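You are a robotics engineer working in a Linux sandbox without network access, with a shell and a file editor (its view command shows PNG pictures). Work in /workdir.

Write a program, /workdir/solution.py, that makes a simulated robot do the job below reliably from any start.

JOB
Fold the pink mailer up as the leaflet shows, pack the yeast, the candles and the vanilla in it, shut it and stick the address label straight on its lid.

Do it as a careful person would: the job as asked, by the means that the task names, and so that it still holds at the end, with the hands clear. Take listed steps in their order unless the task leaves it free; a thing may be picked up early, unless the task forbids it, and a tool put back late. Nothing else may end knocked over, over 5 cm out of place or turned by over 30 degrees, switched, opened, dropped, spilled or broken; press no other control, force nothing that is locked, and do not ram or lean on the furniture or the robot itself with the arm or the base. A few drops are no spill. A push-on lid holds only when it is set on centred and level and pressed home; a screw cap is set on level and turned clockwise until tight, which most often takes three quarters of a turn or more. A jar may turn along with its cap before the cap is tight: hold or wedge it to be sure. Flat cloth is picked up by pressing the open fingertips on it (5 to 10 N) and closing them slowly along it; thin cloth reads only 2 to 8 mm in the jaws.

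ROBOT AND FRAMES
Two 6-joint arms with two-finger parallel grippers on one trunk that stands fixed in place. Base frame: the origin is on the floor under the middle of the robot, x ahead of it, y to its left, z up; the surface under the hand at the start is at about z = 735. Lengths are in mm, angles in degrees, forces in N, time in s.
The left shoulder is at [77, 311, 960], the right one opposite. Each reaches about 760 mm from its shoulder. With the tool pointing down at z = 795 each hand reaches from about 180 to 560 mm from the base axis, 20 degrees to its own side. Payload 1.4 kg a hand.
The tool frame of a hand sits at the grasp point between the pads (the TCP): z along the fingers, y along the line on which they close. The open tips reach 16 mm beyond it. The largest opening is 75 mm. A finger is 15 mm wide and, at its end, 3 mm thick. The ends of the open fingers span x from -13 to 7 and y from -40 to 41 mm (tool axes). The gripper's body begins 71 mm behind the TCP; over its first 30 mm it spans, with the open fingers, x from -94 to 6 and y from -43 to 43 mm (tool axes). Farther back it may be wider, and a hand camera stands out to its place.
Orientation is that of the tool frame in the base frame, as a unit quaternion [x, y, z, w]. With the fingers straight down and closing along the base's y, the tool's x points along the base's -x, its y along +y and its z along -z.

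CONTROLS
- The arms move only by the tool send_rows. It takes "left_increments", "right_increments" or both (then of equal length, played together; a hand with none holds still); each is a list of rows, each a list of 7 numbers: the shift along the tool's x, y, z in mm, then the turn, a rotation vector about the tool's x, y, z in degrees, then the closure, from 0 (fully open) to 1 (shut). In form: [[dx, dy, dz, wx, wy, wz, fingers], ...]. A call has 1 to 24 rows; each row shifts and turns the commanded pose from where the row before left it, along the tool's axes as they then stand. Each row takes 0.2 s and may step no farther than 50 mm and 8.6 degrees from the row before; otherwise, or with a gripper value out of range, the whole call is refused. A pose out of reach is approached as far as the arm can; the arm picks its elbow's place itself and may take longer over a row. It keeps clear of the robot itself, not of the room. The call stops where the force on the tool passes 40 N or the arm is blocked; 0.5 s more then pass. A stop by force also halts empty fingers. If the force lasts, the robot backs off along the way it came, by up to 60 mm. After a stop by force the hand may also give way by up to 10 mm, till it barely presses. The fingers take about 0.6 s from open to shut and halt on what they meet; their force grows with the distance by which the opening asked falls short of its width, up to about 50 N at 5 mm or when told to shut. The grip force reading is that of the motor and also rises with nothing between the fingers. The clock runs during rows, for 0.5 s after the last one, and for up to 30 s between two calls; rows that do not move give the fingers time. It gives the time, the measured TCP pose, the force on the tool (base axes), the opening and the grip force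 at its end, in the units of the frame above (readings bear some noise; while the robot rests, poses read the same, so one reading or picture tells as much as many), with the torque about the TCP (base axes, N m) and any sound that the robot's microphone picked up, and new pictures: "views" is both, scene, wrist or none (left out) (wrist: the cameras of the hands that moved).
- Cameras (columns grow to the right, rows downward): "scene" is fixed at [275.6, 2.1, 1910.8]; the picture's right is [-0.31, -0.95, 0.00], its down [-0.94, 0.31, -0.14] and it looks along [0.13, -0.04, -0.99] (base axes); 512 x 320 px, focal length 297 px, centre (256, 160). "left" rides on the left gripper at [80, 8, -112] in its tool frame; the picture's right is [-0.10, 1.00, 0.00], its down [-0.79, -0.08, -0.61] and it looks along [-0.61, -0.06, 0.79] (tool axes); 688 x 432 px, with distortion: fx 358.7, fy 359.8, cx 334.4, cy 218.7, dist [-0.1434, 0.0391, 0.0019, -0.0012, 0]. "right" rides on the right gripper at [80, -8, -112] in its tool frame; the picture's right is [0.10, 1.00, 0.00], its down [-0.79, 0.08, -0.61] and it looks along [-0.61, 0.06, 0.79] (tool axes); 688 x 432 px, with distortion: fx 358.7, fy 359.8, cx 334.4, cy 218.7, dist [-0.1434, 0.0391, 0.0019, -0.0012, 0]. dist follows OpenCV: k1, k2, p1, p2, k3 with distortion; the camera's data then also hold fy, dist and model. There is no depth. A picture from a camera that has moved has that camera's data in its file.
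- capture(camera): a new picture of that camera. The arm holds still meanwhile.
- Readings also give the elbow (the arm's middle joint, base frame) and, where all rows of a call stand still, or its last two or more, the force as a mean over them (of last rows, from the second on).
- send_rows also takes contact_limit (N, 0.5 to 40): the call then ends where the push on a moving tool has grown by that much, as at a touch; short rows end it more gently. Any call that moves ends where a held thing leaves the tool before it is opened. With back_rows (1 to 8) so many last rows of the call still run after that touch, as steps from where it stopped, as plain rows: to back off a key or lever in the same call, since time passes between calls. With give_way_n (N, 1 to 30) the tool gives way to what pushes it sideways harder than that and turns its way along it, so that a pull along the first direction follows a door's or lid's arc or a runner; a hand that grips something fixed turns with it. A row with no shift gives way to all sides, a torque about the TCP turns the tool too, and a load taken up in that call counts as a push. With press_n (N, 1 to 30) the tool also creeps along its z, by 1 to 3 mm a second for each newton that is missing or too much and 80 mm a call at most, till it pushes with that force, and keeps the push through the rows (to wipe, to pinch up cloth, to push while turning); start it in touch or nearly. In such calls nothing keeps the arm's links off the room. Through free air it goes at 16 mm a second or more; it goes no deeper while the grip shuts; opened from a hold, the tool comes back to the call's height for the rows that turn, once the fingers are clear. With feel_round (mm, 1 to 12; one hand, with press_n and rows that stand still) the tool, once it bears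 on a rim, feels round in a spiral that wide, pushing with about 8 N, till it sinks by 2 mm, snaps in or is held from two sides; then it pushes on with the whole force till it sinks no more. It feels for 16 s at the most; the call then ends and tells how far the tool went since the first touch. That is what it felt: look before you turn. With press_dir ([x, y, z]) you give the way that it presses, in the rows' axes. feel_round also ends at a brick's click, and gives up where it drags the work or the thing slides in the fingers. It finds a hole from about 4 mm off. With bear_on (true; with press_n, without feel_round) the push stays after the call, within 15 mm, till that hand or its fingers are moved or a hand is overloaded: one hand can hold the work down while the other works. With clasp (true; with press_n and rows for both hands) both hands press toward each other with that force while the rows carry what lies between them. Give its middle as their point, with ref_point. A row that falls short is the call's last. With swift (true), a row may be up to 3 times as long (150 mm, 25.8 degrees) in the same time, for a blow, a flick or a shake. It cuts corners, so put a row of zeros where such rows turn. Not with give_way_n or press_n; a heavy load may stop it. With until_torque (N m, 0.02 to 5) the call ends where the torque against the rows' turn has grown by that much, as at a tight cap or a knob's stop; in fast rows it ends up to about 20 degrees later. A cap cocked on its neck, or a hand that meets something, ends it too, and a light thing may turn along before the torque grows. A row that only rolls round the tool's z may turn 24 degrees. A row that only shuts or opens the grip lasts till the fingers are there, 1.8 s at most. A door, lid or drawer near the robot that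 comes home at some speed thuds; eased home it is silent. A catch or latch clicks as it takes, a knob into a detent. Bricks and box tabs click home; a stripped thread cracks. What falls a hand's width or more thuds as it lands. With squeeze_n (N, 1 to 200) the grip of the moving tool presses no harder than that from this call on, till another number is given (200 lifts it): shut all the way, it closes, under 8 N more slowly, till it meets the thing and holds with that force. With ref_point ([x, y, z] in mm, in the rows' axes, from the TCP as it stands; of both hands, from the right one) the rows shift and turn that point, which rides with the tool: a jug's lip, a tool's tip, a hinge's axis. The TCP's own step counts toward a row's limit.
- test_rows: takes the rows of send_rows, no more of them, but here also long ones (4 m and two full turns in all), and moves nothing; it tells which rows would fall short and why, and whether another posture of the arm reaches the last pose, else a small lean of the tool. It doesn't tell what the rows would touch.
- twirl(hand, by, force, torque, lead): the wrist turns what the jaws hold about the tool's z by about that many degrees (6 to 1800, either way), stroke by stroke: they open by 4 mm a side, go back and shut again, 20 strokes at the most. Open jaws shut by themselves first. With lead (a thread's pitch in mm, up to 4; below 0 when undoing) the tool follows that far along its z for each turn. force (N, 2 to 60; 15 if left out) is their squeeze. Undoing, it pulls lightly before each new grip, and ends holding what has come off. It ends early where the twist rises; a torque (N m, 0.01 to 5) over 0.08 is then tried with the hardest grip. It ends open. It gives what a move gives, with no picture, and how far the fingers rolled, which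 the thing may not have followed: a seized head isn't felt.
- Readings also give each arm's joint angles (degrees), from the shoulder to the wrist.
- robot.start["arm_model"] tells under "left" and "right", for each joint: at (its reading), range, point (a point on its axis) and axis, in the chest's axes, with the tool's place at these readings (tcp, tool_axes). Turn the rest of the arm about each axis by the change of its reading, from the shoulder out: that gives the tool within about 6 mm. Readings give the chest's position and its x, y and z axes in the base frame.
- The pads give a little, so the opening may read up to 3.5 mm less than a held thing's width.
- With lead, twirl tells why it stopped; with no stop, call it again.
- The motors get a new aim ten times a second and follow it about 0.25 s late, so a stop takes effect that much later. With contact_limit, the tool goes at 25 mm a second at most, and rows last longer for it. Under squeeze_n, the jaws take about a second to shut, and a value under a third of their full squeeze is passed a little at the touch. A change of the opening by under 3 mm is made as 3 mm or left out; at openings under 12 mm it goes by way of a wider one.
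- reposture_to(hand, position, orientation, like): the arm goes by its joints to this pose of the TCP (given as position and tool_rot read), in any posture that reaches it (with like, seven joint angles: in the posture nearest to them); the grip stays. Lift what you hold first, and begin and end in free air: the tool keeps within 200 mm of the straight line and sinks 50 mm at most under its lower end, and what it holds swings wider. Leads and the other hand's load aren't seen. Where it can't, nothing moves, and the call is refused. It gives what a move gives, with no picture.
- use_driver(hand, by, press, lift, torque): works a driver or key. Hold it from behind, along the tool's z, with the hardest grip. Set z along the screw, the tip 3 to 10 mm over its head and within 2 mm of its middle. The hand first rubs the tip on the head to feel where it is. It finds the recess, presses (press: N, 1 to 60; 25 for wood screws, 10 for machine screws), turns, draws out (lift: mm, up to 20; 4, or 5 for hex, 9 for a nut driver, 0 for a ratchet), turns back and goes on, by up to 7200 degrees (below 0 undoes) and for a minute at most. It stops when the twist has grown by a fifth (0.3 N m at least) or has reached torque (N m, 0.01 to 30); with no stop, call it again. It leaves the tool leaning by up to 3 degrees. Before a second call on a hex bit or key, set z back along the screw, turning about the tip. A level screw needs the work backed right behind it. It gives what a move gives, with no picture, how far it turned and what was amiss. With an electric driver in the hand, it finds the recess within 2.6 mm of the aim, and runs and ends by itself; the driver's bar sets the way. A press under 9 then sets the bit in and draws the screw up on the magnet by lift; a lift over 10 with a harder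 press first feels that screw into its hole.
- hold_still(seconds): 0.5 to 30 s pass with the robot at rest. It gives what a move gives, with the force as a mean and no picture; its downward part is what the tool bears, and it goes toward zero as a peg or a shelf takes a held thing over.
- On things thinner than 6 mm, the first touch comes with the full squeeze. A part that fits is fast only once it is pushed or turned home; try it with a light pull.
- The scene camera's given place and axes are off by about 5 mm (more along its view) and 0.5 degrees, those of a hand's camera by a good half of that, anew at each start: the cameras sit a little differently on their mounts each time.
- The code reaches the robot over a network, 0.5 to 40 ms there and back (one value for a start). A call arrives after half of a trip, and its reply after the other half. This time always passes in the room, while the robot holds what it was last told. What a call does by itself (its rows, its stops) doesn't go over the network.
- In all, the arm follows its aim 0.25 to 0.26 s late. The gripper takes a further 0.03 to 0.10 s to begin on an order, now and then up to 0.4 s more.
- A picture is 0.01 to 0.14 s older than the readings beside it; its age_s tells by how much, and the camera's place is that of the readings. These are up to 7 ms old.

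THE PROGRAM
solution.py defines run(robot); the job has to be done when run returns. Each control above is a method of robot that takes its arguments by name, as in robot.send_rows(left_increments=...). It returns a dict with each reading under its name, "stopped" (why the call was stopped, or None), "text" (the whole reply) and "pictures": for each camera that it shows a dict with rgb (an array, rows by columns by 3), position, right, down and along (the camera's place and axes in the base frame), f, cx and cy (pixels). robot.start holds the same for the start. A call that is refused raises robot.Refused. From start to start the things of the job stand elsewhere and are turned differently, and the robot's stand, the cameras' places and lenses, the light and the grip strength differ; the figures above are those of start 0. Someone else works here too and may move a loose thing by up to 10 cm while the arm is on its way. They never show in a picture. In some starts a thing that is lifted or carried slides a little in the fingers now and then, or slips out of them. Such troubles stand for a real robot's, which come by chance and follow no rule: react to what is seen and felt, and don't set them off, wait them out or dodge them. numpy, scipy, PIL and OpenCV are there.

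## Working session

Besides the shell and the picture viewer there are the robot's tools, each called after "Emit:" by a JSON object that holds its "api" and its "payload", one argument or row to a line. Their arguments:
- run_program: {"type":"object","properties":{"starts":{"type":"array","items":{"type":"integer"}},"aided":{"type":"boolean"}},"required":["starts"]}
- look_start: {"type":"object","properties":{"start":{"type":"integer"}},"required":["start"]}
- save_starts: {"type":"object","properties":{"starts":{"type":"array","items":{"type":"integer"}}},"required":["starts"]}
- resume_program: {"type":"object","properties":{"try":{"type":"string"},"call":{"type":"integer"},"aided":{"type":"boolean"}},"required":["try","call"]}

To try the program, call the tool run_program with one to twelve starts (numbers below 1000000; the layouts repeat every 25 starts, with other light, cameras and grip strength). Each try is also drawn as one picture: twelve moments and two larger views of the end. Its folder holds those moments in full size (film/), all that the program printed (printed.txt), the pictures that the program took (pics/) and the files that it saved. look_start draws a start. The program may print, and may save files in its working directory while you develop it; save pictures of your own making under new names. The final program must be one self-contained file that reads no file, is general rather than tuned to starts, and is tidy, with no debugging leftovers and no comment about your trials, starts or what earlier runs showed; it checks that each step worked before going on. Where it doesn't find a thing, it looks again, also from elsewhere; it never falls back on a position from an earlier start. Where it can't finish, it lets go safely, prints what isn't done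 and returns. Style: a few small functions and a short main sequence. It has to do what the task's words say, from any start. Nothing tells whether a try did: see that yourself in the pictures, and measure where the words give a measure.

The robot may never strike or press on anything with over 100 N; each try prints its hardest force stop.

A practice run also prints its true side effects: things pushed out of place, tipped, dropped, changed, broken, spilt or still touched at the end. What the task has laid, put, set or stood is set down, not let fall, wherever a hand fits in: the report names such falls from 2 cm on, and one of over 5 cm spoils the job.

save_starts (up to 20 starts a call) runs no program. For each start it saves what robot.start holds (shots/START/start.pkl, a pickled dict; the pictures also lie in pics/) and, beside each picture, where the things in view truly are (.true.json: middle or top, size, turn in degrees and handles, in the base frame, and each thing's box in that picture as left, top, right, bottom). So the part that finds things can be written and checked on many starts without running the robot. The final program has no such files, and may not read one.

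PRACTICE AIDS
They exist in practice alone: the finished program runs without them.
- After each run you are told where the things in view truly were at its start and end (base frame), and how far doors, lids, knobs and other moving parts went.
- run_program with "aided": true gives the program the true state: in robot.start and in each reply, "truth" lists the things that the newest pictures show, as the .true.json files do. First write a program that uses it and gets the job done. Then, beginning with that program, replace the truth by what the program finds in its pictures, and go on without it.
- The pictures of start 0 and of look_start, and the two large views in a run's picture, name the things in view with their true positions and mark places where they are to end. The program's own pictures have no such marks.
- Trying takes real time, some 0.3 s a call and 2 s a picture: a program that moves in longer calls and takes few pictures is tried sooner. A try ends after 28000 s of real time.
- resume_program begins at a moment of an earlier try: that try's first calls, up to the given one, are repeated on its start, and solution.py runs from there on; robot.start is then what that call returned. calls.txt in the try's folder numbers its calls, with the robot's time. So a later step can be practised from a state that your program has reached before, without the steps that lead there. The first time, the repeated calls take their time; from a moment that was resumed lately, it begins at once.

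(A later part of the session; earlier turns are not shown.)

```bash
cd /workdir && cat src/a_core.py src/b_blank.py
```

```text
import math
import re
from collections import namedtuple

import cv2
import numpy as np
from scipy.ndimage import map_coordinates
from scipy.spatial.transform import Rotation

TABLE = 735.0
CARD = 3.0
X, Y, Z = np.eye(3)
JOINTS = [0, 1, 3, 4, 5, 6]
TIP = np.array([2.0, 0.0, 16.0])  # between the fingertips, from the TCP

# Where the fingertips are, the tool's axes, and the force that the tips exert.
Pose = namedtuple("Pose", "p R f", defaults=[np.zeros(3)])


class Failed(Exception):
    """A step that could not be done."""


def vec(*v):
    return np.array(v, float)


def norm(v):
    return float(np.linalg.norm(v))


def unit(v):
    return np.asarray(v, float) / norm(v)


def rot(v):
    return cv2.Rodrigues(np.asarray(v, float))[0]


def rotvec(R):
    return Rotation.from_matrix(R).as_rotvec()


def turn(axis, degrees):
    return rot(unit(axis) * math.radians(degrees))


def frame(z, x):
    """Tool axes with the fingers along z and the camera's side toward x."""
    z = unit(z)
    x = unit(np.asarray(x, float) - z * np.dot(z, x))
    return np.stack([x, np.cross(z, x), z], 1)


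DOWN = frame(-Z, -X)


def between(a, b, step, swing, least=1):
    """Poses from a (left out) to b, at most step mm and swing degrees apart."""
    w = rotvec(b.R @ a.R.T)
    n = math.ceil(max(least, norm(b.p - a.p) / step, math.degrees(norm(w)) / swing, norm(b.f - a.f) / 2.5))
    return [Pose(a.p + (b.p - a.p) * s, rot(w * s) @ a.R, a.f + (b.f - a.f) * s) for s in np.arange(1, n + 1) / n]


class Arm:
    """One arm: its kinematics, its calibration and what it was last told."""

    SAG = vec(0, 0.08, 0.0, 0.7, 0.7, 1.5)  # unread give, degrees per N m of weight
    GIVE = np.degrees(1e-3 / vec(80, 80, 80, 10, 10, 10))  # the motors' give, degrees per N mm
    HOME = vec(20, 20, 100, 40, 80, 0)
    BAND = vec(0.26, 0.82, 0.55, 0.58, 0.52, 0.42)  # by how much friction holds each joint back

    def __init__(self, name, start):
        model, chest = start["arm_model"][name], vec(*start["chest position"])
        self.name, self.side = name, 1 if name == "left" else -1
        self.q0 = vec(*model["at"])[JOINTS]
        self.limits = np.array(model["range"])[JOINTS]
        self.points = np.array(model["point"])[JOINTS] + chest
        self.axes = [unit(model["axis"][j]) for j in JOINTS]
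        self.tool = Rotation.from_matrix(np.array(model["tool_axes"]).T).as_matrix()
        self.tip = vec(*model["tcp"]) + chest + self.tool @ TIP
        self.cal = np.zeros(15)  # joint offsets, base shift, camera shift, camera turn
        self.grip = 0.0
        self.point = np.zeros(3)  # the point of the hand that poses refer to, from TIP
        self.read(start)
        self.rebase()
        picture = start["pictures"][name]
        p, R, _ = self.reading
        axes = np.stack([picture[k] for k in ("right", "down", "along")], 1)
        self.mount = R.T @ (picture["position"] - p), R.T @ axes

    def read(self, reply):
        key = self.name + "_"
        self.q = vec(*reply[key + "joint angles"])[JOINTS]
        R = Rotation.from_quat(reply[key + "tool_rot"]).as_matrix()
        self.reading = Pose(vec(*reply[key + "position"]) + R @ TIP, R)
        self.force = vec(*reply[key + "wrist_force"])
        self.width = reply[key + "gripper_width"]

    def use(self, point=(0, 0, 0)):
        """Let poses and pushes refer to this point of the hand."""
        self.point = vec(*point)

    def rebase(self):
        """After a stop the command restarts from where the hand is."""
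        self.sent, self.q_aim, self.push = self.tcp(self.q), self.q, np.zeros(3)
        self.bias, self.lag = np.zeros(6), np.zeros(6)

    def sync(self):
        """Take the present place as the aim; right only where the hand bears just its planned push."""
        self.bias += self.q_aim - self.q
        self.q_aim = self.q

    def chain(self, q):
        R, t, points, axes = np.eye(3), np.zeros(3), [], []
        for axis, point, angle in zip(self.axes, self.points, np.radians(q - self.q0)):
            points.append(R @ point + t)
            axes.append(R @ axis)
            R = R @ rot(axis * angle)
            t = points[-1] - R @ point
        return R @ self.tip + t, R @ self.tool, np.array(points), np.array(axes)

    def sag(self, q, push=np.zeros(3)):
        """How far the links give, unread, under their weight and the tips' push."""
        p, R, points, axes = self.chain(q)
        centres = np.vstack([(points[1:4] + points[2:5]) / 2, points[5], p + R @ vec(-37, 0, -111)])
        moments = np.cumsum((centres * vec(1.2, 0.9, 0.4, 0.35, 0.7)[:, None])[::-1], 0)[::-1]
        levers = moments - points[1:] * vec(3.55, 2.35, 1.45, 1.05, 0.7)[:, None]
        weight = 9.81 * vec(0, *(axes[1:, 1] * levers[:, 0] - axes[1:, 0] * levers[:, 1]))
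        return self.SAG * 1e-3 * (weight - np.cross(axes, p + R @ self.point - points) @ push)

    def true_pose(self, q, cal=None, sag=None):
        cal = self.cal if cal is None else cal
        p, R = self.chain(q + cal[:6] + (self.sag(q, self.push) if sag is None else sag))[:2]
        return Pose(p + cal[6:9], R)

    @property
    def pose(self):
        p, R, _ = self.true_pose(self.q)
        return Pose(p + R @ self.point + self.reading.p - self.chain(self.q)[0], R)

    @property
    def aim(self):
        p, R, _ = self.true_pose(self.q_aim)
        return Pose(p + R @ self.point, R, self.push)

    def solve(self, pose, q):
        """Joint readings that truly put the tool at pose, and by how much they miss it."""
        for i in range(40):
            if i < 3 or i % 4 == 0:
                offset = self.cal[:6] + self.sag(q, pose.f)
            p, R, points, axes = self.chain(q + offset)
            miss = np.r_[pose.p - pose.R @ self.point - self.cal[6:9] - p, 200 * rotvec(pose.R @ R.T)]
            if norm(miss) < 0.1:
                break
            J = np.hstack([np.cross(axes, p - points), 200 * axes]).T
            step = np.degrees(np.linalg.solve(J.T @ J + 10 * np.eye(6), J.T @ miss))
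            q = np.clip(q + step * min(1, 25 / abs(step).max()), self.limits[:, 0] + 3, self.limits[:, 1] - 3)
        return q, norm(miss)

    def command(self, pose):
        """What to tell the arm so that it truly reaches pose, with friction and the push made up for."""
        q, miss = self.solve(pose, self.q_aim)
        if miss > 3:
            raise Failed(f"the {self.name} hand does not reach {pose.p.round()}")
        self.lag = np.clip(self.lag + (q - self.q_aim) / 0.08, -1, 1)
        self.q_aim, self.push = q, pose.f
        p, R, points, axes = self.chain(q)
        give = self.GIVE * (np.cross(axes, p + R @ self.point - points) @ pose.f)
        q = q + self.bias + self.BAND * self.lag + give
        return self.tcp(np.clip(q, self.limits[:, 0] + 0.5, self.limits[:, 1] - 0.5))

    def tcp(self, q):
        p, R = self.chain(q)[:2]
        return Pose(p - R @ TIP, R)

    def row(self, target):
        """The row that takes the command on to target."""
        (p, R, _), self.sent = self.sent, target
        return [*np.r_[R.T @ (target.p - p), np.degrees(rotvec(R.T @ target.R))].round(5).tolist(), self.grip]


class Bot:
    """Both arms, moved in true base coordinates."""

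    def __init__(self, robot):
        self.robot, self.last, self.clicks = robot, robot.start, 0
        self.left, self.right = self.arms = Arm("left", robot.start), Arm("right", robot.start)

    def note(self, reply):
        self.last = reply
        self.clicks += sum(line.count("click") for line in reply["text"].split("\n") if line.startswith("heard"))
        for arm in self.arms:
            arm.read(reply)

    def send(self, targets, **options):
        """Send lists of commands, one for each arm and all of one length. A grip that merely shifts does not end it."""
        count = len(next(iter(targets.values())))
        done = 0
        for _ in range(count + 5):
            rows, index = {arm.name + "_increments": [] for arm in targets}, []
            for i in range(done, count):
                n = max(len(between(arm.sent, steps[i], 49, 8.5)) for arm, steps in targets.items())
                if len(index) + n > 24:
                    break
                index += [i] * n
                for arm, steps in targets.items():
                    rows[arm.name + "_increments"] += map(arm.row, between(arm.sent, steps[i], 49, 8.5, n))
            self.note(self.robot.send_rows(**rows, **options))
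            stop, done = self.last["stopped"], index[-1] + 1
            if stop or "out of reach" in self.last["text"]:
                if "held thing left" not in (stop or ""):
                    break
                done = index[int(re.search(r"row (\d+)", stop)[1]) - 1]
                targets = {arm: targets.get(arm, [arm.sent] * count) for arm in self.arms}
                for arm in self.arms:
                    arm.sent = arm.tcp(arm.q)
            if done == count:
                return
        for arm in self.arms if stop else targets:
            arm.rebase()
        raise Failed(stop or "a pose was out of reach")

    def play(self, paths, **options):
        self.send({arm: [arm.command(pose) for pose in poses] for arm, poses in paths.items()}, **options)

    def path(self, arm, poses, step):
        out, at = [], arm.aim
        for pose in poses:
            out += between(at, pose, step, min(6.0, step))
            at = pose
        return out

    def go(self, arm, *poses, step=35, grip=None, **options):
        if grip is not None:
            arm.grip = grip
        return self.play({arm: self.path(arm, poses, step)}, **options)

    def travel(self, arm, pose, grip=None):
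        """Take a raised hand to pose by turning its joints evenly, never dipping on the way."""
        q, miss = arm.solve(pose, arm.HOME * vec(arm.side, 1, 1, 1, 1, 1))
        if miss > 3:
            raise Failed(f"the {arm.name} hand does not reach {pose.p.round()}")
        start, poses = arm.aim, []
        arm.bias *= 0
        n = math.ceil(max(0.1, abs(q - arm.q_aim).max() / 6, norm(pose.p - start.p) / 38))
        for s in np.arange(1, n + 1) / n:
            p, R, _ = arm.true_pose(arm.q_aim + (q - arm.q_aim) * s)
            p = p + R @ arm.point
            poses.append(Pose(vec(p[0], p[1], max(p[2], start.p[2] + (pose.p[2] - start.p[2]) * s)), R))
        if grip is not None:
            arm.grip = grip
        return self.play({arm: poses})

    def land(self, arm, pose, back=12 * Z):
        """Bring a free hand exactly to pose, coming from pose + back."""
        for _ in range(3):
            self.go(arm, Pose(pose.p + back, pose.R), pose)
            miss = norm(arm.pose.p - pose.p)
            if (arm.pose.p - pose.p) @ unit(back) > 7:
                raise Failed(f"the {arm.name} hand came down on something")
            arm.sync()
            if miss < 1.5:
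                break

    def follow(self, arm, *poses, step=8):
        """Go through poses one by one, making up for the load met on the way."""
        for pose in poses:
            self.go(arm, pose, step=step)
            arm.sync()

    def jaws(self, arm, opening, rows=3, **options):
        arm.grip = 1 - opening / 75
        self.send({arm: [arm.sent] * rows}, **options)

    def wait(self, seconds):
        self.note(self.robot.hold_still(seconds=seconds))


def hand(camera, ahead=0, outward=0):
    """Tool axes: fingers down with the camera at that bearing, then the wrist leant so many degrees toward x and y."""
    return rot(np.radians([-outward, ahead, 0])) @ frame(-Z, turn(Z, camera) @ X)


class Place:
    """A frame on the table; with side -1 its y is mirrored, so that one recipe serves both sides."""

    def __init__(self, x, y, heading, side=1):
        self.origin, self.heading, self.side = vec(x, y, TABLE), heading, side
        self.axes = turn(Z, heading) * vec(1, side, 1)

    def toward(self, arm):
        return Place(*self.origin[:2], self.heading, arm.side)

    def world(self, p):
        return self.origin + np.asarray(p, float) @ self.axes.T

    def local(self, p):
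        return (p - self.origin) @ self.axes

    def __call__(self, p, R, f=(0, 0, 0)):
        return Pose(self.world(p), self.axes @ R * vec(1, self.side, 1), self.axes @ f)


def mirrored(points):
    return points + [(x, -y) for x, y in points[::-1]]


def panel_table():
    """For each panel of the flat blank: its parent, a point of its crease, the way out from there and its outline."""
    panels = {
        "base": (None, (0, 0), (1, 0), mirrored([(-61.5, 98), (61.5, 98)])),
        "front": ("base", (-61.5, 0), (-1, 0), mirrored([(-130.5, 95), (-61.5, 95)])),
        "back": ("base", (61.5, 0), (1, 0), mirrored([(61.5, 95), (130.5, 95)])),
        "lid": ("back", (130.5, 0), (1, 0), mirrored([(130.5, 87.5), (248, 87.5)])),
        "flap": ("lid", (248, 0), (1, 0), mirrored([(248, 82.3), (290, 82.3), (304, 76.5), (310.5, 62)])),
    }
    ear = [(65, 95), (65, 152.5), (112, 152.5), (126, 127), (128, 95)]
    wing = [(130.5, 87.5), (138, 108.5), (147, 120), (156, 129), (183, 146.5), (221, 146.5), (241.5, 87.5)]
    for side in (1, -1):
        for name, parent, outline in (
            ("front ear", "front", [(-x, y) for x, y in ear[::-1]]),
            ("back ear", "back", ear),
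            ("wing", "lid", wing),
            ("outer", "base", [(-63, 98), (-63, 167), (63, 167), (63, 98)]),
            ("top", ("outer", side), [(-58.5, 167), (-58.5, 174), (58.5, 174), (58.5, 167)]),
            ("inner", ("top", side), [(-58.5, 174), (-55.5, 241), (55.5, 241), (58.5, 174)]),
        ):
            panels[name, side] = parent, (0, side * outline[0][1]), (0, side), [(x, side * y) for x, y in outline][::side]
    return panels


PANELS = panel_table()


def lift(folds, name):
    """The turn and shift that take a panel from where it lay flat to where these fold angles put it."""
    parent, hinge, out, _ = PANELS[name]
    if parent is None:
        return np.eye(3), np.zeros(3)
    R, t = lift(folds, parent)
    hinge, fold = vec(*hinge, CARD / 2), turn((out[1], -out[0], 0), folds.get(name, 0))
    return R @ fold, R @ (hinge - fold @ hinge) + t
```

```bash
cd /workdir && cat src/d_fold.py src/e_pack.py src/f_lid.py
```

```text
def rise(bot, arm, height=170):
    """Take the load off a hand and lift it straight up."""
    p, R, _ = arm.aim
    arm.bias *= 0
    bot.go(arm, Pose(p + 6 * Z, R), Pose(vec(p[0], p[1], max(p[2] + 10, TABLE + height)), R))


def park(bot, arm):
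    rise(bot, arm)
    arm.use()
    bot.travel(arm, Pose(vec(330, arm.side * 340, TABLE + 200), DOWN))


def hold(bot, arm, box, spot, R, force=20, height=130):
    """Press the mailer to the table with closed fingers."""
    arm.use()
    side, at = box.toward(arm), vec(*spot, CARD)
    bot.travel(arm, side(at + height * Z, R), grip=1)
    bot.go(arm, side(at + 15 * Z, R))
    bot.go(arm, side(at, R), side(at, R, -force * Z), step=5)


def crease(bot, arm, box, hinge, out, length, R, angle, squeeze):
    """Break a flat panel's crease: one finger presses by the hinge, the other grips the free edge, and the hand rolls."""
    side, out = box.toward(arm), vec(*out, 0)
    axis, press = np.cross(out, Z), -23 * Z
    inner = -arm.side * np.sign(R[:, 1] @ out)
    opening = min(75, length + 6)
    pivot, level = vec(*hinge, CARD) + out * (length - opening), turn(axis, -2.5) @ R
    arm.use(Y * inner * (opening / 2 + 3))
    bot.travel(arm, side(pivot + 100 * Z, level), grip=1 - opening / 75)
    bot.land(arm, side(pivot + 8 * Z, level))
    bot.go(arm, side(pivot, level), side(pivot, level, press), step=4)
    bot.jaws(arm, length - 9, rows=5, squeeze_n=10)
    show(bot, arm, side, 'pinched')
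    arm.use(Y * inner * (arm.width / 2 + 4.5))
    pivot[:2] = side.local(arm.aim.p)[:2]
    bot.go(arm, side(pivot, turn(axis, 2) @ R, press), step=3)
    rolled = turn(axis, angle) @ R
    bot.go(arm, side(pivot, rolled, press), step=4, squeeze_n=squeeze)
    bot.wait(2)
    show(bot, arm, side, 'rolled')
    held = arm.width > length - 8
    rolled = turn(axis, 0.7 * (angle - 14)) @ R
    bot.go(arm, side(pivot, rolled, press), side(pivot + 3 * Z, rolled), step=5)
    bot.go(arm, side(pivot + 3 * Z - 25 * rolled[:, 2], rolled), step=8, grip=1 - min(75, length + 5) / 75, squeeze_n=200)
    bot.go(arm, side(pivot + 110 * Z, R))
    arm.use()
    return held


# How a fingertip pushes each panel round. A row gives, for one angle of the fold: the tip's place on the flat
# blank and its distance behind the panel, the hand's bearing and leans, the push, and the jaws' opening.
STROKES = {
    "back": [(10, 262, 60, 26, 180, -33, 46, 0.3, 0), (45, 258, 60, 24, 180, -30, 48, 1.2, 0),
             (70, 272, 60, 16, 180, -20, 48, 1.3, 0), (90, 270, 60, 7, 180, -12, 50, 1.3, 0), (140, 270, 60, 4, 180, 0, 50, 1.4, 0)],
    "front": [(12, -128, 60, 12, 90, -20, 25, 0, 0), (22, -126, 60, 15, 90, -20, 25, 0.5, 0), (45, -119, 60, 12, 90, -20, 25, 3.5, 0),
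              (70, -111, 60, 7, 90, -21, 25, 4, 0), (90, -110, 60, 3.5, 90, -22, 25, 4.5, 0), (132, -110, 60, 3, 90, -14, 25, 5, 0), (150, -112, 60, 3, 90, -8, 22, 11, 0)],
    "back ear": [(-15, 90, 140, 8, 195, -10, 48, 0, 0), (20, 90, 139, 4, 200, -10, 48, 2, 0),
                 (90, 90, 137, 4, 220, -25, 42, 2, 0), (150, 90, 139, 2, 240, -38, 28, 2, 0), (160, 90, 140, 2, 244, -38, 25, 2, 0)],
    "side": [(14, -10, 237, 12, 180, -20, 25, 0, 0), (22, -10, 234, 16, 180, -20, 25, 0.3, 0), (52, -10, 226, 10, 180, -21, 22, 1.2, 0),
             (82, -10, 224, 4, 180, -22, 15, 1.3, 0), (97, -10, 224, 4, 180, -29, 10, 1.3, 72), (128, -10, 224, 4, 180, -29, 14, 2, 72),
             (154, -10, 224, 3, 180, -29, 22, 3, 72), (167, -10, 224, 2, 180, -29, 24, 3, 62), (180, -10, 223, 1, 180, -29, 22, 3.5, 59),
             (213, -10, 222, 0, 180, -29, 10, 5, 50), (240, -10, 224, 0, 180, -29, 2, 4, 38), (255, -10, 224, 0, 180, -29, -2, 2, 27),
             (270, -10, 224, 0, 180, -29, -2, 0, 14)],
}


def stroke_pose(side, name, folds, angle):
    """The hand's pose and opening at one angle of a stroke."""
    keys = np.array(STROKES[name])
    u, v, behind, bearing, ahead, outward, push, opening = (np.interp(angle, keys[:, 0], k) for k in keys.T[1:])
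    if name == "back":
        R, t = lift({"back": angle, "lid": min(8, angle / 6)}, "flap")
    elif name == "side":
        outer = np.interp(angle, (22, 52, 128), (0, 17, 90))
        top = np.interp(angle, (22, 52, 213, 270), (0, 9, 13, 70))
        R, t = lift({("outer", 1): outer, ("top", 1): top, ("inner", 1): angle - outer - top}, ("inner", 1))
    else:
        panel = name if name in PANELS else (name, 1)
        R, t = lift({**folds, panel: angle}, panel)
    tool = hand(bearing, ahead, outward)
    tip = R @ vec(u, v, -behind) + t + tool[:, 1] * np.sign(tool[1, 1]) * opening / 2
    tip[2] = max(tip[2], 8)
    pull = np.interp(angle, (110, 140, 215, 250), (0, 2, 2, 0)) if name == "side" else 0
    return side(tip, tool, push * R[:, 2] - pull * Y), opening


def stroke(bot, arm, box, name, folds, start, top, away):
    """Come in from `away` and push a panel round from start to top degrees."""
    side = box.toward(arm)
    arm.use()
    p, R, _ = stroke_pose(side, name, folds, start)[0]
    near = p + side.axes @ away
    bot.travel(arm, Pose(vec(*near[:2], max(near[2] + 10, TABLE + 130)), R), grip=1)
    bot.go(arm, Pose(near + 25 * Z, R))
    bot.go(arm, Pose(near, R), Pose(p, R), step=9)
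    arm.sync()
    for angle in [*np.linspace(start, top, round((top - start) / 13) + 1)[1:], top, top]:
        pose, opening = stroke_pose(side, name, folds, angle)
        for _ in range(3):
            bot.go(arm, pose, step=12, grip=1 - opening / 75, squeeze_n=10)
            lag = (pose.p - arm.pose.p) @ pose.f / max(0.1, norm(pose.f))
            arm.sync()
            show(bot, arm, side, '%s %d' % (name, angle), pose)
            if lag < 4:
                break
        else:
            return False
    return True


def relax(bot, arm, box, name, folds, top, away):
    """Let a panel spring back gently and leave it."""
    side = box.toward(arm)
    angles = np.linspace(top, 0.7 * (top - 20) - 15, 7)[1:]
    poses = [stroke_pose(side, name, folds, angle)[0] for angle in angles]
    arm.bias *= 0
    bot.go(arm, *[Pose(p, R, f * share) for (p, R, f), share in zip(poses, (0.8, 0.6, 0.4, 0.2, 0, 0))], step=12)
    bot.go(arm, Pose(poses[-1].p + side.axes @ away, poses[-1].R))
    show(bot, arm, side, name + ' left')


def turn_ear(bot, arm, box):
    """Take a front ear by its top edge and turn it in well past square."""
    side = box.toward(arm)

    def at(angle, above=0):
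        R, t = lift({"front": 87, ("front ear", 1): angle}, ("front ear", 1))
        tool = lift({"front": 87, ("front ear", 1): max(angle, 30)}, ("front ear", 1))[0] @ turn(Z, 10) @ frame(X, -Y)
        return side(R @ vec(-114, 126, CARD / 2) + t + above * Z, tool)

    arm.use()
    bot.travel(arm, at(0, 90), grip=0.2)
    bot.land(arm, at(0), 35 * Z)
    bot.go(arm, at(30), at(30), at(30), step=6, grip=1, squeeze_n=20)
    show(bot, arm, side, 'gripped')
    bot.go(arm, *map(at, range(45, 157, 10)))
    bot.wait(4)
    show(bot, arm, side, 'turned')
    bot.go(arm, *map(at, (135, 115, 95)))
    bot.jaws(arm, 22, squeeze_n=200)
    bot.go(arm, at(95, 40), at(95, 100))
    show(bot, arm, side, 'ear left')


def anchor(bot, arm, box, back):
    """Pull the back wall upright by one of its ears, and hold the mailer down by it."""
    side = box.toward(arm)

    def at(wall, ear, above=0, press=0):
        R, t = lift({"back": wall, ("back ear", 1): ear}, ("back ear", 1))
        tool = hand(180, 48 - wall, 0)
        return side(R @ vec(98, 136, CARD / 2) + t - above * tool[:, 2], tool, -press * Z)

    arm.use()
    bot.travel(arm, at(back, 78, 110), grip=0.35)
    bot.land(arm, at(back, 78), 35 * Z)
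    bot.jaws(arm, 0, squeeze_n=40)
    show(bot, arm, side, 'gripped')
    bot.go(arm, at(90, 88, press=4), at(91, 88, press=14), step=4)
    show(bot, arm, side, 'anchored')
def seat(bot, arm, box):
    """Push the rolled-in wall flat with one finger and press on its top with the palm till the tabs click."""
    side, clicks = box.toward(arm), bot.clicks

    def at(height, out=0, press=0):
        return side((-42, 95.3, height), hand(180, -45, 0), (0, out, -press))

    bot.jaws(arm, 18, squeeze_n=200)
    arm.use((47, 0, -47))
    bot.go(arm, at(30, 3), step=5)
    tab(bot, arm, 'leant')
    bot.jaws(arm, 10.8)
    for out in (7, 8, 6, 9, 7):
        bot.go(arm, at(17, out - 1, 4), at(17, out, 12), at(17, out, 30), step=3)
        bot.wait(2)
        tab(bot, arm, 'pressed')
        bot.go(arm, at(17, 1, 30), step=3)
        bot.wait(1.5)
        tab(bot, arm, 'eased')
        if bot.clicks >= clicks + 2:
            break
    else:
        raise Failed("the side wall's tabs did not click")
    bot.go(arm, at(17, 0, 12), step=3)
    tab(bot, arm, 'seated')


def fold_side(bot, arm, box):
    """Raise a side wall, roll it in over the ears and lock it."""
    if not stroke(bot, arm, box, "side", {}, 14, 240, 25 * Y):
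        raise Failed("the side wall did not roll in")
    bot.go(arm, *[stroke_pose(box.toward(arm), "side", {}, 262)[0]] * 5, step=4, grip=1, squeeze_n=25)
    bot.jaws(arm, 0, squeeze_n=45)
    bot.wait(2)
    tab(bot, arm, 'pinched')
    seat(bot, arm, box)


def let_go(bot, arm, opening=30, back=70):
    """Unload a hand, open it and draw it back along its fingers, then up."""
    p, R, _ = arm.aim
    arm.bias *= 0
    bot.go(arm, Pose(arm.pose.p, R))
    bot.jaws(arm, opening, squeeze_n=200)
    bot.go(arm, Pose(arm.aim.p - back * R[:, 2], R), step=15)
    arm.use()
    rise(bot, arm)




def take(bot, arm, carton, R, spot, width):
    """Grip a carton gently across its short side and lift it a little."""
    at = vec(spot, 0, 7)
    arm.use()
    bot.travel(arm, carton(at + 90 * Z, R), grip=1 - min(75, width + 20) / 75)
    bot.land(arm, carton(at, R), 30 * Z)
    bot.jaws(arm, 0, rows=6, squeeze_n=8)
    bot.go(arm, carton(at + 12 * Z, R), step=6)
    return abs(arm.width - width) < 6


def put(bot, arm, pose, back):
    """Set down what the hand holds, coming from pose + back, and leave the same way."""
    bot.go(arm, Pose(pose.p + back, pose.R))
    arm.sync()
    bot.go(arm, Pose(pose.p + 10 * unit(back), pose.R), step=20)
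    arm.sync()
    bot.go(arm, pose, step=4)
    show(bot, arm, Place(0, 0, 0), 'put')
    bot.jaws(arm, arm.width + 7, squeeze_n=200)
    bot.go(arm, Pose(pose.p + 20 * unit(back), pose.R), step=8)
    bot.go(arm, Pose(pose.p + back, pose.R))


def stow(bot, arm, box, y, width, tilt):
    """Put the carton in the hand into the box, leaning away from the side wall by tilt degrees."""
    lean = turn(X, tilt)
    edge = vec(0, np.sign(tilt) * width / 2, 0)
    pose = box(vec(3, y, CARD) - edge + lean @ (edge + 7 * Z), lean @ hand(180, -35, 0))
    back = box.axes @ lean @ Z * 100
    rise(bot, arm, 110)
    bot.travel(arm, Pose(pose.p + back, pose.R))
    put(bot, arm, pose, back)


UPRIGHT = {"back": 90}


def clamp(bot, arm, box):
    """Hold the box down by its front wall."""
    side, R, at = box.toward(arm), hand(90, 0, 48), vec(-61.5, 45, 46)
    arm.use()
    bot.travel(arm, side(at + 80 * Z, R), grip=0.4)
    bot.land(arm, side(at, R), 35 * Z)
    bot.jaws(arm, 0, rows=5, squeeze_n=40)
    bot.go(arm, side(at, R, -16 * Z), step=5)
    show(bot, arm, side, 'clamped')


def bend_flap(bot, arm, box):
    """Grip the tuck flap by its corner and turn it forward while the lid leans back."""
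    side = box.toward(arm)

    def at(flap, lid, out=0, pull=0):
        R, t = lift({**UPRIGHT, "lid": lid, "flap": flap}, "flap")
        along = turn(Z, 245) @ X
        return side(R @ (vec(286, 58, CARD / 2) - out * along) + t, R @ frame(along, -X), pull * turn(Y, -lid) @ X)

    arm.use()
    bot.travel(arm, at(0, 0, 70), grip=0.2)
    bot.land(arm, at(0, 0), at(0, 0, 25).p - at(0, 0).p)
    bot.jaws(arm, 0, rows=6, squeeze_n=25)
    show(bot, arm, side, 'gripped')
    for flap in (30, 60, 90, 110, 122):
        bot.follow(arm, at(flap, -0.36 * flap, pull=3))
        show(bot, arm, side, 'flap %d' % flap)
    bot.wait(3)
    arm.bias *= 0
    bot.go(arm, at(96, -24), step=8)
    bot.jaws(arm, 30, squeeze_n=200)
    bot.go(arm, at(96, -24, 60), step=15)
    show(bot, arm, side, 'flap left')


def pinch_flap(bot, arm, box):
    """Press the bent flap down with one finger, and squeeze it flat against the lid."""
    side = box.toward(arm)
    R, t = lift({**UPRIGHT, "lid": -12}, "lid")
    tool = turn(Y, 12) @ hand(90, -12, 42)

    def at(down, ahead=18, push=0, y=44):
        return side(R @ vec(248 - down, y, ahead) + t, tool, push * vec(0.4, 0, -1))

    arm.use()
    bot.travel(arm, at(-55, y=115), grip=1 - 56 / 75)
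    arm.sync()
    bot.go(arm, at(-55))
    arm.sync()
    for down, ahead, push, opening in ((-28, 18, 0, 56), (-12, 20, 2, 56), (0, 22, 5, 56), (10, 22, 6, 46), (20, 20, 6, 38), (32, 16, 5, 32), (45, 10, 2, 26)):
        bot.go(arm, at(down, ahead, push), step=5, grip=1 - opening / 75, squeeze_n=25)
        if down < 5:
            arm.sync()
        show(bot, arm, side, 'down %d' % down, at(down, ahead))
    bot.go(arm, at(45, 3), step=3, grip=1)
    bot.jaws(arm, 0)
    show(bot, arm, side, 'pinched')
    bot.wait(12)
    show(bot, arm, side, 'pinched')
    arm.bias *= 0
    bot.go(arm, at(45, 25), step=4, grip=0, squeeze_n=200)
    bot.go(arm, at(-30, 25), step=12)
    show(bot, arm, side, 'flap left')


def fold_wing(bot, arm, box):
    """Push a wing round with one finger, then squeeze it toward the lid."""
    side = box.toward(arm)
    folds = {**UPRIGHT, "lid": -9}
    lid, t = lift(folds, "lid")

    def at(angle, opening, push=0, out=0):
        R, t = lift({**folds, ("wing", 1): angle}, ("wing", 1))
        tool = hand(258, np.interp(angle, (0, 110), (-8, 5)), 44)
        across = tool[:, 1] * np.sign(tool[0, 1])
        return side(R @ vec(178, 130 + out, -3) + t + across * opening / 2, tool, push * R[:, 2])

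    arm.use()
    bot.travel(arm, at(-22, 62, out=60), grip=1 - 62 / 75)
    arm.sync()
    for angle, push in ((-22, 0), (0, 1), (25, 3), (50, 3), (75, 3), (95, 3), (115, 3), (135, 3)):
        bot.follow(arm, at(angle, 62, push))
        show(bot, arm, side, 'wing %d' % angle, at(angle, 62, push))
    shut = side(lid @ vec(178, 40, 8) + t, hand(261, 6, 44))
    arm.bias *= 0.5
    bot.go(arm, shut, step=5, grip=1 - 15 / 75, squeeze_n=25)
    bot.wait(3)
    show(bot, arm, side, 'pinched')
    arm.bias *= 0
    bot.go(arm, at(110, 62), step=8, grip=1 - 62 / 75, squeeze_n=200)
    bot.go(arm, Pose(arm.aim.p + side.axes @ vec(0, 90, 20), arm.aim.R), step=15)
    show(bot, arm, side, 'wing left')


def shut_lid(bot, arm, box):
    """Lay a finger over the lid's front edge and press it down."""
    side, tool = box.toward(arm), hand(90, -40, 0)
    back = unit(turn(Y, -63) @ Z)

    def at(angle, push=0, above=0):
        R, t = lift({**UPRIGHT, "lid": angle}, "lid")
        return side(R @ vec(248, 0, 0) + t + (2 + above) * Z - 22 * back, tool, -push * Z)

    arm.use()
    bot.travel(arm, at(-11, above=45), grip=1)
    arm.sync()
    for angle, push in ((-11, 0), (-5, 3), (10, 4), (25, 4), (40, 3), (50, 2), (56, 2), (62, 2), (68, 2), (76, 2), (84, 2), (90, 3), (90, 10), (90, 20)):
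        bot.follow(arm, at(angle, push))
        show(bot, arm, side, 'lid %d' % angle, at(angle, push))
    bot.wait(3)
    rise(bot, arm)
    show(bot, arm, side, 'left')
```

```bash
cd /workdir && cat dev/devtools.py dev/e17.py dev/e18.py dev/dry.py dev/geo.py mk.sh; cat runs/066_start17/log.txt | tail -30
```

```text
np.set_printoptions(precision=1, suppress=True, linewidth=200)
import pickle
CAL={17:([0.64, -1.38, 0.35, 2.76, 1.33, 1.82, 13.4, 0.74, -2.9, -1.93, -1.04, 6.13, -0.33, 0.16, -0.17],[0.01, -0.99, 0.49, -0.9, 1.29, 0.34, -1.77, 3.43, 1.72, -2.59, -0.48, 4.91, 0.05, 0.04, -0.02])}
SHORT={'pink mailer '+k:v for k,v in {'left inner wall':'Li','left wall top':'Lt','left outer wall':'Lo','right inner wall':'Ri','right wall top':'Rt','right outer wall':'Ro','front wall':'F','back wall':'B','left front ear':'eLF','right front ear':'eRF','left back ear':'eLB','right back ear':'eRB','lid':'lid','left lid wing':'wL','right lid wing':'wR','tuck flap':'flap'}.items()}
QUIET=[]
def tr(reply):
    o=[]
    for t in reply.get('truth') or []:
        if 'now' in t and abs(t['now'])>1.9 and not(QUIET and 86<t['now']<94 and ('wall' in t['name'] or 'ear' in t['name'])): o.append('%s=%.0f'%(SHORT.get(t['name'],t['name']),t['now']))
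        elif t['name']=='pink mailer': o.insert(0,'M%d,%d,%d y%.0f t%s'%(*t['centre'],t['yaw']+90,t['tilt']))
    return ' '.join(o[:1]+sorted(o[1:]))
_print=print
def print(*a):
    with open('log.txt','a') as f: _print(*a,file=f)
def show(b,arm,F,tag='',aim=None):
    snd=[l for l in b.last['text'].split('\n') if 'sound' in l or 'click' in l]
    i=lambda v:','.join('%.0f'%x for x in v)
    print('#%d'%b.calls,tag,arm.name[0],'tip',i(F.local(arm.pose.p)),'err',i(F.local(arm.pose.p)-F.local((aim or arm.aim).p)),'F',i(F.axes.T@arm.force),'w',arm.width,tr(b.last),*snd)
BOT=[]
KEEP=('q_aim','push','bias','lag','grip','point','cal')
def mail(b):
    t=[t for t in b.last['truth'] if t['name']=='pink mailer'][0]; return Place(*t['centre'][:2],t['yaw']+90)
def devbot(robot,start,resume=None):
    class Shim: pass
    s=Shim(); s.start=pickle.load(open('/workdir/shots/%d/start.pkl'%start,'rb'))
    b=Bot(s); b.left.cal,b.right.cal=map(np.array,CAL[start]); b.note({**robot.start,'text':''})
    states={}; b.calls=0
    if resume:
        states=pickle.load(open('/workdir/runs/%s/state.pkl'%resume,'rb')); t=robot.start['time_s']
        k=min(states,key=lambda k:abs(k-t)); print('resume',t,k); b.calls=states[k][2]
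        for a,d in zip(b.arms,states[k]): a.__dict__.update({k:np.copy(v)[()] for k,v in d.items()}); a.grip=float(a.grip); a.sent=a.tcp(d['q_sent']) if 'q_sent' in d else Pose(d['sp'],d['sR'])
        states={j:v for j,v in states.items() if j<=k}
    class Count:
        def __getattr__(s,n):
            b.calls+=1; return getattr(robot,n)
    b.robot=Count(); note=b.note
    def rec(r):
        note(r)
        for l in r['text'].split('\n'):
            if l and not l.startswith(('left','right','time_s','chest','truth','stops so')): print('   TEXT',l[:200])
        states[r['time_s']]=[{'sp':a.sent.p,'sR':a.sent.R,**{k:np.copy(getattr(a,k))[()] for k in KEEP}} for a in b.arms]+[b.calls,r.get('truth')]; pickle.dump(states,open('state.pkl','wb'))
    b.note=rec; BOT.append(b)
    return b
def ang(b,n):
    v=[t['now'] for t in b.last['truth'] if SHORT.get(t['name'])==n]
    return v[0] if v else None
def tab(b,arm,tag):
    a,t,i=[ang(b,arm.name[0].upper()+k) for k in'oti']
    if None in(a,t,i): return print(tag,'?',a,t,i)
    r=np.radians(np.cumsum([a,t,i])); y=98.5+np.cos(r)@[69,7,68.5]; z=np.sin(r)@[69,7,68.5]
    m=[t for t in b.last['truth'] if t['name']=='pink mailer'][0]
    print('#%d'%b.calls,tag,'w',arm.width,'g',b.last.get(arm.name+'_grasp_force'),'F',arm.force,'at',mail(b).toward(arm).local(arm.pose.p),a,t,i,'tab %.2f %.2f'%(y,z),m['centre'],m['tilt'])
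def thing(b,n): return [t for t in b.last['truth'] if t['name']==n][0]
def inbox(b):
    M=mail(b); print('box',M.origin,M.heading,*['%s %s y%.0f t%s'%(t['name'],M.local(vec(*t['centre'])),(t['yaw']-M.heading)%180,t['tilt']) for t in b.last['truth'] if t['name'] in('yeast','candles','vanilla')])
def run(robot):
    b=devbot(robot,17,resume='061_start17'); L,R=b.arms; QUIET.append(1)
    side=mail(b)
    def at(flap, lid, out=0, pull=0):
        R, t = lift({**UPRIGHT, "lid": lid, "flap": flap}, "flap")
        along = turn(Z, 245) @ X
        return side(R @ (vec(286, 58, CARD / 2) - out * along) + t, R @ frame(along, -X), pull * turn(Y, -lid) @ X)
    L.bias*=0
    b.go(L,at(96,-24),step=8); show(b,L,side); b.jaws(L,30,squeeze_n=200); b.go(L,at(96,-24,60),step=15); show(b,L,side)
    pinch_flap(b,L,mail(b)); b.wait(3); show(b,L,side,'end'); b.wait(20); show(b,L,side,'end')
def run(robot):
    b=devbot(robot,17,resume='065_start17'); L,R=b.arms; QUIET.append(1)
    M=mail(b)
    fold_wing(b,R,mail(b))
    let_go(b,L,45,50); show(b,R,M,'off')
    b.travel(L,Pose(vec(330,300,950),hand(180,-20,0)))
    b.travel(R,M.toward(R)((20,190,230),hand(170,-30,35)))
    shut_lid(b,R,mail(b))
"""dry run of solution.py: python3 dev/dry.py RUN CALL [x y heading]"""
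import sys,pickle,os,re,numpy as np
os.makedirs('/workdir/tmp/dry',exist_ok=True); os.chdir('/workdir/tmp/dry'); open('log.txt','w').close()
G={}; exec(compile(open('/workdir/solution.py').read(),'solution.py','exec'),G)
run,call=sys.argv[1],int(sys.argv[2]); start=int(run.split('start')[1])
st=pickle.load(open('/workdir/shots/%d/start.pkl'%start,'rb'))
states=pickle.load(open('/workdir/runs/%s/state.pkl'%run,'rb')) if call else {}
t0=[k for k in states if states[k][2]==call][0] if call else 0.
truth=[dict(name='pink mailer',centre=[float(sys.argv[3]),float(sys.argv[4]),736],yaw=float(sys.argv[5])-90,tilt=0)] if len(sys.argv)>3 else states[t0][3]
arms=[G['Arm'](n,st) for n in('left','right')]; low={}
class Fake:
    class Refused(Exception): pass
    t=t0
    def reply(s,qs,grips):
        r=dict(time_s=s.t,stopped=None,text='',truth=truth,pictures={})
        for a,q,g in zip(arms,qs,grips):
            p,R=a.chain(q)[:2]; k=a.name+'_'
            r.update({k+'joint angles':list(np.insert(q,2,0)),k+'tool_rot':G['Rotation'].from_matrix(R).as_quat(),k+'position':p-R@G['TIP'],k+'wrist_force':[0,0,0],k+'gripper_width':round(max(2.5,75*(1-g)),1)})
        return r
    def step(s,dt):
        s.t+=dt; b=G['BOT'][0]; return s.reply([a.q_aim for a in b.arms],[a.grip for a in b.arms])
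    def send_rows(s,**k): return s.step(.5+.2*len(k.get('left_increments') or k['right_increments']))
    def hold_still(s,seconds): return s.step(seconds)
f=Fake(); f.start=f.reply([d['q_aim'] for d in states[t0][:2]],[0,0]) if call else {**st,'truth':truth}
G['run'](f); print('dry ok, t=%.0f calls %d'%(f.t,G['BOT'][0].calls))
import sys,pickle
exec(open('/workdir/src/a_core.py').read()+open('/workdir/src/b_blank.py').read())
np.set_printoptions(precision=1,suppress=True,linewidth=200)
ST=pickle.load(open('/workdir/shots/17/start.pkl','rb'))
ARMS={1:Arm('left',ST),-1:Arm('right',ST)}
def cloud(w,side=1):
    P=[]
    for z in np.r_[0,2,5,np.arange(9,73,5)]:
        xs=np.interp(z,(0,21,44,57,63),(-6,-25,-50,-70,-96)); t=np.interp(z,(0,20,40,60),(3,8,17,26))
        for x in np.linspace(6,xs,int((6-xs)/9)+2):
            for s in(1,-1): P+=[(x,s*w/2,-z),(x,s*(w/2+t),-z)]
    n=len(P)
    for x in np.linspace(-90,6,9):
        for y in np.linspace(-45,45,8): P+=[(x,y,-74),(x,y,-95)]
    for z in range(100,230,12):
        for a in np.arange(12)*np.pi/6: P.append((-44+30*np.cos(a),30*np.sin(a),-z))
    for x in range(-10,70,8): P+=[(x,8*side+d,-135+e) for d,e in((7,0),(-7,0),(0,7),(0,-7))]
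    for d in np.random.RandomState(0).randn(40,3): P.append(vec(82,8*side,-130)+16*unit(d))
    return np.array(P)-[2,0,0]
_C={}
def handpts(pose,w,side=1):
    if (w,side) not in _C: _C[w,side]=cloud(w,side)
    return pose.p+_C[w,side]@pose.R.T
SPH=np.array([unit(d) for d in np.random.RandomState(1).randn(24,3)])
def armpts(arm,q):
    p,R,pts,ax=arm.chain(q); w=p+R@vec(-46,0,-245)
    C=[(w,38),((w+pts[3])/2,38)]+[(pts[3]+(pts[2]-pts[3])*s,40) for s in np.linspace(0,1,7)]
    return np.vstack([c+r*SPH for c,r in C])
def pdist(P,folds,name):
    R,t=lift(folds,name); L=(P-t)@R; O=np.array(PANELS[name][3]); A=O; B=np.roll(O,-1,0); E=B-A
    D=L[:,None,:2]-A[None]; s=np.clip((D*E).sum(2)/(E*E).sum(1),0,1); d=np.linalg.norm(D-s[...,None]*E,axis=2).min(1)
    cr=E[:,0]*D[...,1]-E[:,1]*D[...,0]; inside=(cr<=0).all(1)|(cr>=0).all(1)
    return np.hypot(np.where(inside,0,d),np.maximum(abs(L[:,2]-1.5)-1.5,0))
def ik(side,pose):
    arm=ARMS[side]; best=None
    for seed in(vec(side*20,20,85,70,90,0),vec(side*20,20,85,20,90,90),vec(side*20,20,85,20,90,-90)):
        q,m=arm.solve(pose,seed)
        if best is None or m<best[1]: best=q,m
        if m<1: break
    q,m=best; marg=np.minimum(q-arm.limits[:,0],arm.limits[:,1]-q)
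    return q,m,marg
def report(tag,side,p,R,w,folds,base=(420,-30),skip=(),other=None,show=True,tipfree=10):
    """p,R in the mirrored frame of the arm `side`; folds are given for side=+1 as the working side"""
    pose=Pose(vec(*p),R); P=handpts(pose,w); pl=Place(*base,0,side); q,m,marg=ik(side,pl(p,R))
    P=np.vstack([P,pl.local(armpts(ARMS[side],q))]); far=np.linalg.norm((P-pose.p)[:,None]-np.outer([w/2,-w/2],R[:,1]),axis=2).min(1)>tipfree
    d={n:pdist(P[far],folds,n).min() for n in PANELS if n not in skip}; d['table']=P[far,2].min()
    if other is not None:
        from scipy.spatial import cKDTree
        d['other']=cKDTree(other).query(P)[0].min()
    near=sorted(d.items(),key=lambda kv:kv[1])[:3]; wr=pl(p,R).p+pl(p,R).R@vec(-46,0,-245)
    if show: print(tag,'miss %.0f'%m,'q',q.round().astype(int),'marg %d@%d'%(marg.min(),marg.argmin()),'wrist',wr.round().astype(int),' '.join('%s:%.0f'%(k if isinstance(k,str) else k[0]+'+-'[k[1]<0],v) for k,v in near))
    return m,marg,d,P
def grip(folds,name,spot,az,cam,tilt=0):
    """tip at flat spot, fingers pointing along flat azimuth az, camera 90*cam further"""
    z=turn(Z,az)@X; R0=frame(z,turn(Z,90*cam)@z); R,t=lift(folds,name); return R@vec(*spot,1.5)+t,R@R0@turn(X,tilt)
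def az(a): return (math.cos(math.radians(a)),math.sin(math.radians(a)))
def clear(p,R,w,folds,names,tipfree=12,tip=0):
    P=handpts(Pose(vec(*p),R),w); P=P[np.linalg.norm(P-p-tip*R[:,1],axis=1)>tipfree]
    return [pdist(P,folds,n).min() for n in names]+[P[:,2].min()]
def contact(folds,name,spot,off=5):
    R,t=lift(folds,name); return R@vec(*spot,1.5-off)+t, R@Z
def feasible(p,R,bases):
    worst=99
    for side,b in bases:
        q,m,marg=ik(side,Place(*b,0,side)(p,R)); worst=min(worst,marg.min() if m<1 else -m)
    return worst
def touch(folds,name,spot,R,w=0,tip=0):
    """tip position at which the hand just touches the panel's outer face; also the flat contact point"""
    Rp,t=lift(folds,name); p=Rp@vec(*spot,0)+t; L=(handpts(Pose(p-tip*R[:,1],R),w)-t)@Rp
    O=np.array(PANELS[name][3]); E=np.roll(O,-1,0)-O; D=L[:,None,:2]-O[None]; cr=E[:,0]*D[...,1]-E[:,1]*D[...,0]
    ins=(cr<=0).all(1)|(cr>=0).all(1); k=np.nonzero(ins)[0][L[ins,2].argmax()]
    return p-Rp[:,2]*L[k,2],L[k],Rp[:,2]
def along(name,folds,keys,angles,side_bases,w=0,other=None,extra=None):
    K=np.array(keys,float)
    for e in angles:
        u,v,a,lx,ly=[np.interp(e,K[:,0],K[:,i]) for i in range(1,6)]
        f={**folds,(extra or name):e}; R=hand(a,lx,ly); p,c,n=touch(f,name,(u,v),R,w); Rp,t=lift(f,name); off=-((p-t)@Rp)[2]
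        s,b=side_bases[0]
        report('%3d off %.0f p%s c%s ik%d'%(e,off,p.round().astype(int),c.round().astype(int),feasible(p,R,side_bases)),s,p,R,w,f,b,skip=[name],other=other)
BOTH=[(1,(430,-30)),(-1,(430,-30))]
cat src/a_core.py src/b_blank.py src/d_fold.py src/e_pack.py src/f_lid.py dev/devtools.py dev/$1.py > solution.py
resume 632.1 632.1
#341 wing -22 r tip 117,123,119 err -2,1,-4 F 5,2,-1 w 61.9 M423,-33,737 y3 t0 lid=-10 wL=91
#342 wing 0 r tip 102,126,124 err -1,-1,-1 F 4,2,-0 w 61.9 M423,-33,737 y3 t1 lid=-6 wL=91 wR=8
#343 wing 25 r tip 82,122,125 err -3,-3,-1 F 2,2,-1 w 61.7 M423,-33,738 y3 t1 wL=91 wR=18
#344 wing 50 r tip 74,117,128 err 4,3,1 F 5,2,-1 w 61.7 M423,-33,738 y3 t1 wL=91 wR=27
#345 wing 75 r tip 61,97,131 err 1,-1,4 F 3,3,-0 w 61.9 M423,-33,738 y3 t1 flap=101 wL=91 wR=68
#346 wing 95 r tip 56,81,129 err -1,-2,2 F -3,2,1 w 61.9 M423,-33,737 y3 t0 flap=101 lid=-8 wL=91 wR=96
#347 wing 115 r tip 59,68,127 err -0,-0,1 F -3,1,-0 w 61.9 M423,-33,737 y3 t0 flap=101 lid=-10 wR=113
#348 wing 135 r tip 70,57,125 err 3,2,1 F -0,2,1 w 61.9 M423,-33,736 y3 t0 flap=101 lid=-12 wR=129
#350 pinched r tip 58,41,113 err -4,1,-6 F 2,-0,-0 w 13.5 M423,-33,737 y3 t0 flap=101 lid=-5 wR=168
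#352 wing left r tip 57,164,144 err -1,2,-2 F -0,-0,-0 w 61.9 M423,-33,737 y3 t0 wL=91 wR=94
#356 off r tip 57,-164,144 err -1,-2,-2 F -1,0,-0 w 61.9 M421,-35,736 y3 t0 flap=101 lid=-11 wL=91 wR=94
#360 lid -11 r tip 105,2,179 err 0,2,1 F 2,-1,0 w 0.0 M421,-35,736 y3 t0 flap=101 lid=-11 wL=91 wR=94
#361 lid -5 r tip 95,-0,180 err 2,-0,0 F 3,-2,3 w 0.0 M421,-35,736 y3 t0 flap=101 lid=-7 wL=91 wR=94
#362 lid 10 r tip 63,-0,180 err 0,-0,2 F 1,-0,5 w 0.0 M421,-35,736 y3 t0 flap=101 lid=7 wL=91 wR=94
#363 lid 25 r tip 32,0,172 err -1,0,2 F 1,-2,5 w 0.0 M421,-35,736 y3 t0 flap=101 lid=22 wL=91 wR=94
#364 lid 40 r tip 3,0,150 err -3,0,-4 F 1,-2,2 w 0.0 M422,-35,736 y3 t0 flap=101 lid=40 wL=91 wR=94
#365 lid 50 r tip -7,0,141 err 1,0,2 F 2,-3,2 w 0.0 M422,-35,737 y3 t0 flap=101 lid=46 wL=91 wR=94
#366 lid 56 r tip -13,0,133 err 2,0,3 F 3,-0,2 w 0.0 M421,-35,737 y3 t0 flap=101 lid=51 wL=91 wR=94
#367 lid 62 r tip -20,0,122 err 2,0,3 F 1,1,2 w 0.0 M420,-35,737 y3 t0 flap=101 lid=59 wL=91 wR=94
#368 lid 68 r tip -18,-3,118 err 9,-3,10 F 1,-0,6 w 0.0 M419,-35,736 y3 t0 flap=101 lid=59 wL=91 wR=94
#369 lid 76 r tip -17,-4,115 err 16,-4,23 F 2,1,9 w 0.0 M419,-35,736 y3 t0 flap=99 lid=59 wL=91 wR=94
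#370 lid 84 r tip -36,-3,77 err -0,-3,0 F 1,1,11 w 0.0 M408,-37,736 y4 t0 flap=60 lid=86 wL=91 wR=94
#371 lid 90 r tip -34,-1,76 err 3,-1,12 F -2,2,15 w 0.0 M408,-37,736 y4 t0 flap=59 lid=86 wL=91 wR=94
#372 lid 90 r tip -35,3,71 err 1,3,7 F -3,1,26 w 0.0 M408,-37,736 y4 t0 flap=49 lid=87 wL=91 wR=94
#373 lid 90 r tip -34,3,72 err 2,3,8 F -5,2,36 w 0.0 M408,-37,736 y4 t0 flap=38 lid=87 wL=91 wR=94
#375 left r tip -35,5,167 err -1,3,-3 F 1,-0,-2 w 0.0 M407,-38,736 y4 t0 flap=55 lid=55 wL=91 wR=94
```

```bash
cd /workdir && ls runs/066_start17 runs/066_start17/film runs/066_start17/pics | head -60; for i in 14 15 16; do echo == $i; cat dev/e$i.py; done
```

```text
runs/066_start17:
calls.txt
film
film.png
log.txt
printed.txt
solution.py
state.pkl

runs/066_start17/film:
00_579s.png
01_579s.png
02_610s.png
03_610s.png
04_610s.png
05_643s.png
06_643s.png
07_677s.png
08_677s.png
09_677s.png
10_699s.png
11_699s.png
== 14
def run(robot):
    b=devbot(robot,17,resume='038_start17'); L,R=b.arms
    M=mail(b)
    stroke(b,R,M,'back',{},32,136,vec(0,40,0)); b.wait(5); relax(b,R,M,'back',{},136,vec(0,60,20))
    F={'back':69}
    for a,h in((L,R),(R,L)):
        rise(b,L,200); rise(b,R,200); b.travel(a,Pose(vec(400,a.side*260,930),DOWN))
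        hold(b,h,mail(b),(0,22),hand(90,0,30),height=170); M=mail(b)
        stroke(b,a,M,'back ear',F,-15,157,vec(5,45,35)); b.wait(4); relax(b,a,M,'back ear',F,157,vec(0,30,40)); rise(b,a)
    anchor(b,R,mail(b),66); rise(b,L)
    turn_ear(b,L,mail(b))
    M=mail(b)
    if not stroke(b,L,M,'side',{},14,240,vec(0,25,0)): return
    P=stroke_pose(M,'side',{},262)[0]; b.go(L,P,P,P,P,P,step=4,grip=1,squeeze_n=25); show(b,L,M,'pinch')
    b.jaws(L,0,squeeze_n=45); show(b,L,M,'pinch')
    b.wait(2); show(b,L,M,'pinch')
    L.bias*=0
    b.jaws(L,40,squeeze_n=200); show(b,L,M,'open'); b.wait(2); show(b,L,M,'open')
== 15
def run(robot):
    b=devbot(robot,17,resume='055_start17'); L,R=b.arms
    R.rebase()
    M=mail(b)
    b.go(L,M((-42,95.3,17),hand(180,-45,0),(0,0,-12))); L.sync(); tab(b,L,'held')
    let_go(b,R); show(b,R,M,'off')
    turn_ear(b,R,mail(b))
    fold_side(b,R,mail(b))
    let_go(b,R); let_go(b,L); show(b,R,M,'off')
    b.travel(L,Pose(M.world([-20,60,200]),hand(180,0,0))); robot.capture(camera='left')
== 16
def run(robot):
    b=devbot(robot,17); L,R=b.arms
    M=mail(b)
    def s(t): print(t,b.last['stopped'],'R',R.force,R.pose.p,'L',L.force,L.pose.p)
    hold(b,R,M,(0,22),hand(90,0,30),force=14); s('hold')
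    b.travel(L,Pose(vec(330,330,800),DOWN)); s('moved')
    b.jaws(L,0,squeeze_n=20); s('jaws')
    b.wait(20); s('wait')
    robot.capture(camera='scene'); b.wait(1); s('capture')
    try: b.go(L,Pose(vec(330,330,700),DOWN),step=8,contact_limit=5)
    except Failed as e: print(e)
    s('contact')
    b.wait(1); s('after')
    b.go(L,Pose(vec(330,330,800),DOWN)); s('up')
    rise(b,R); s('rose'); print(R.aim.p)ls: cannot access 'runs/066_start17/pics': No such file or directory
```

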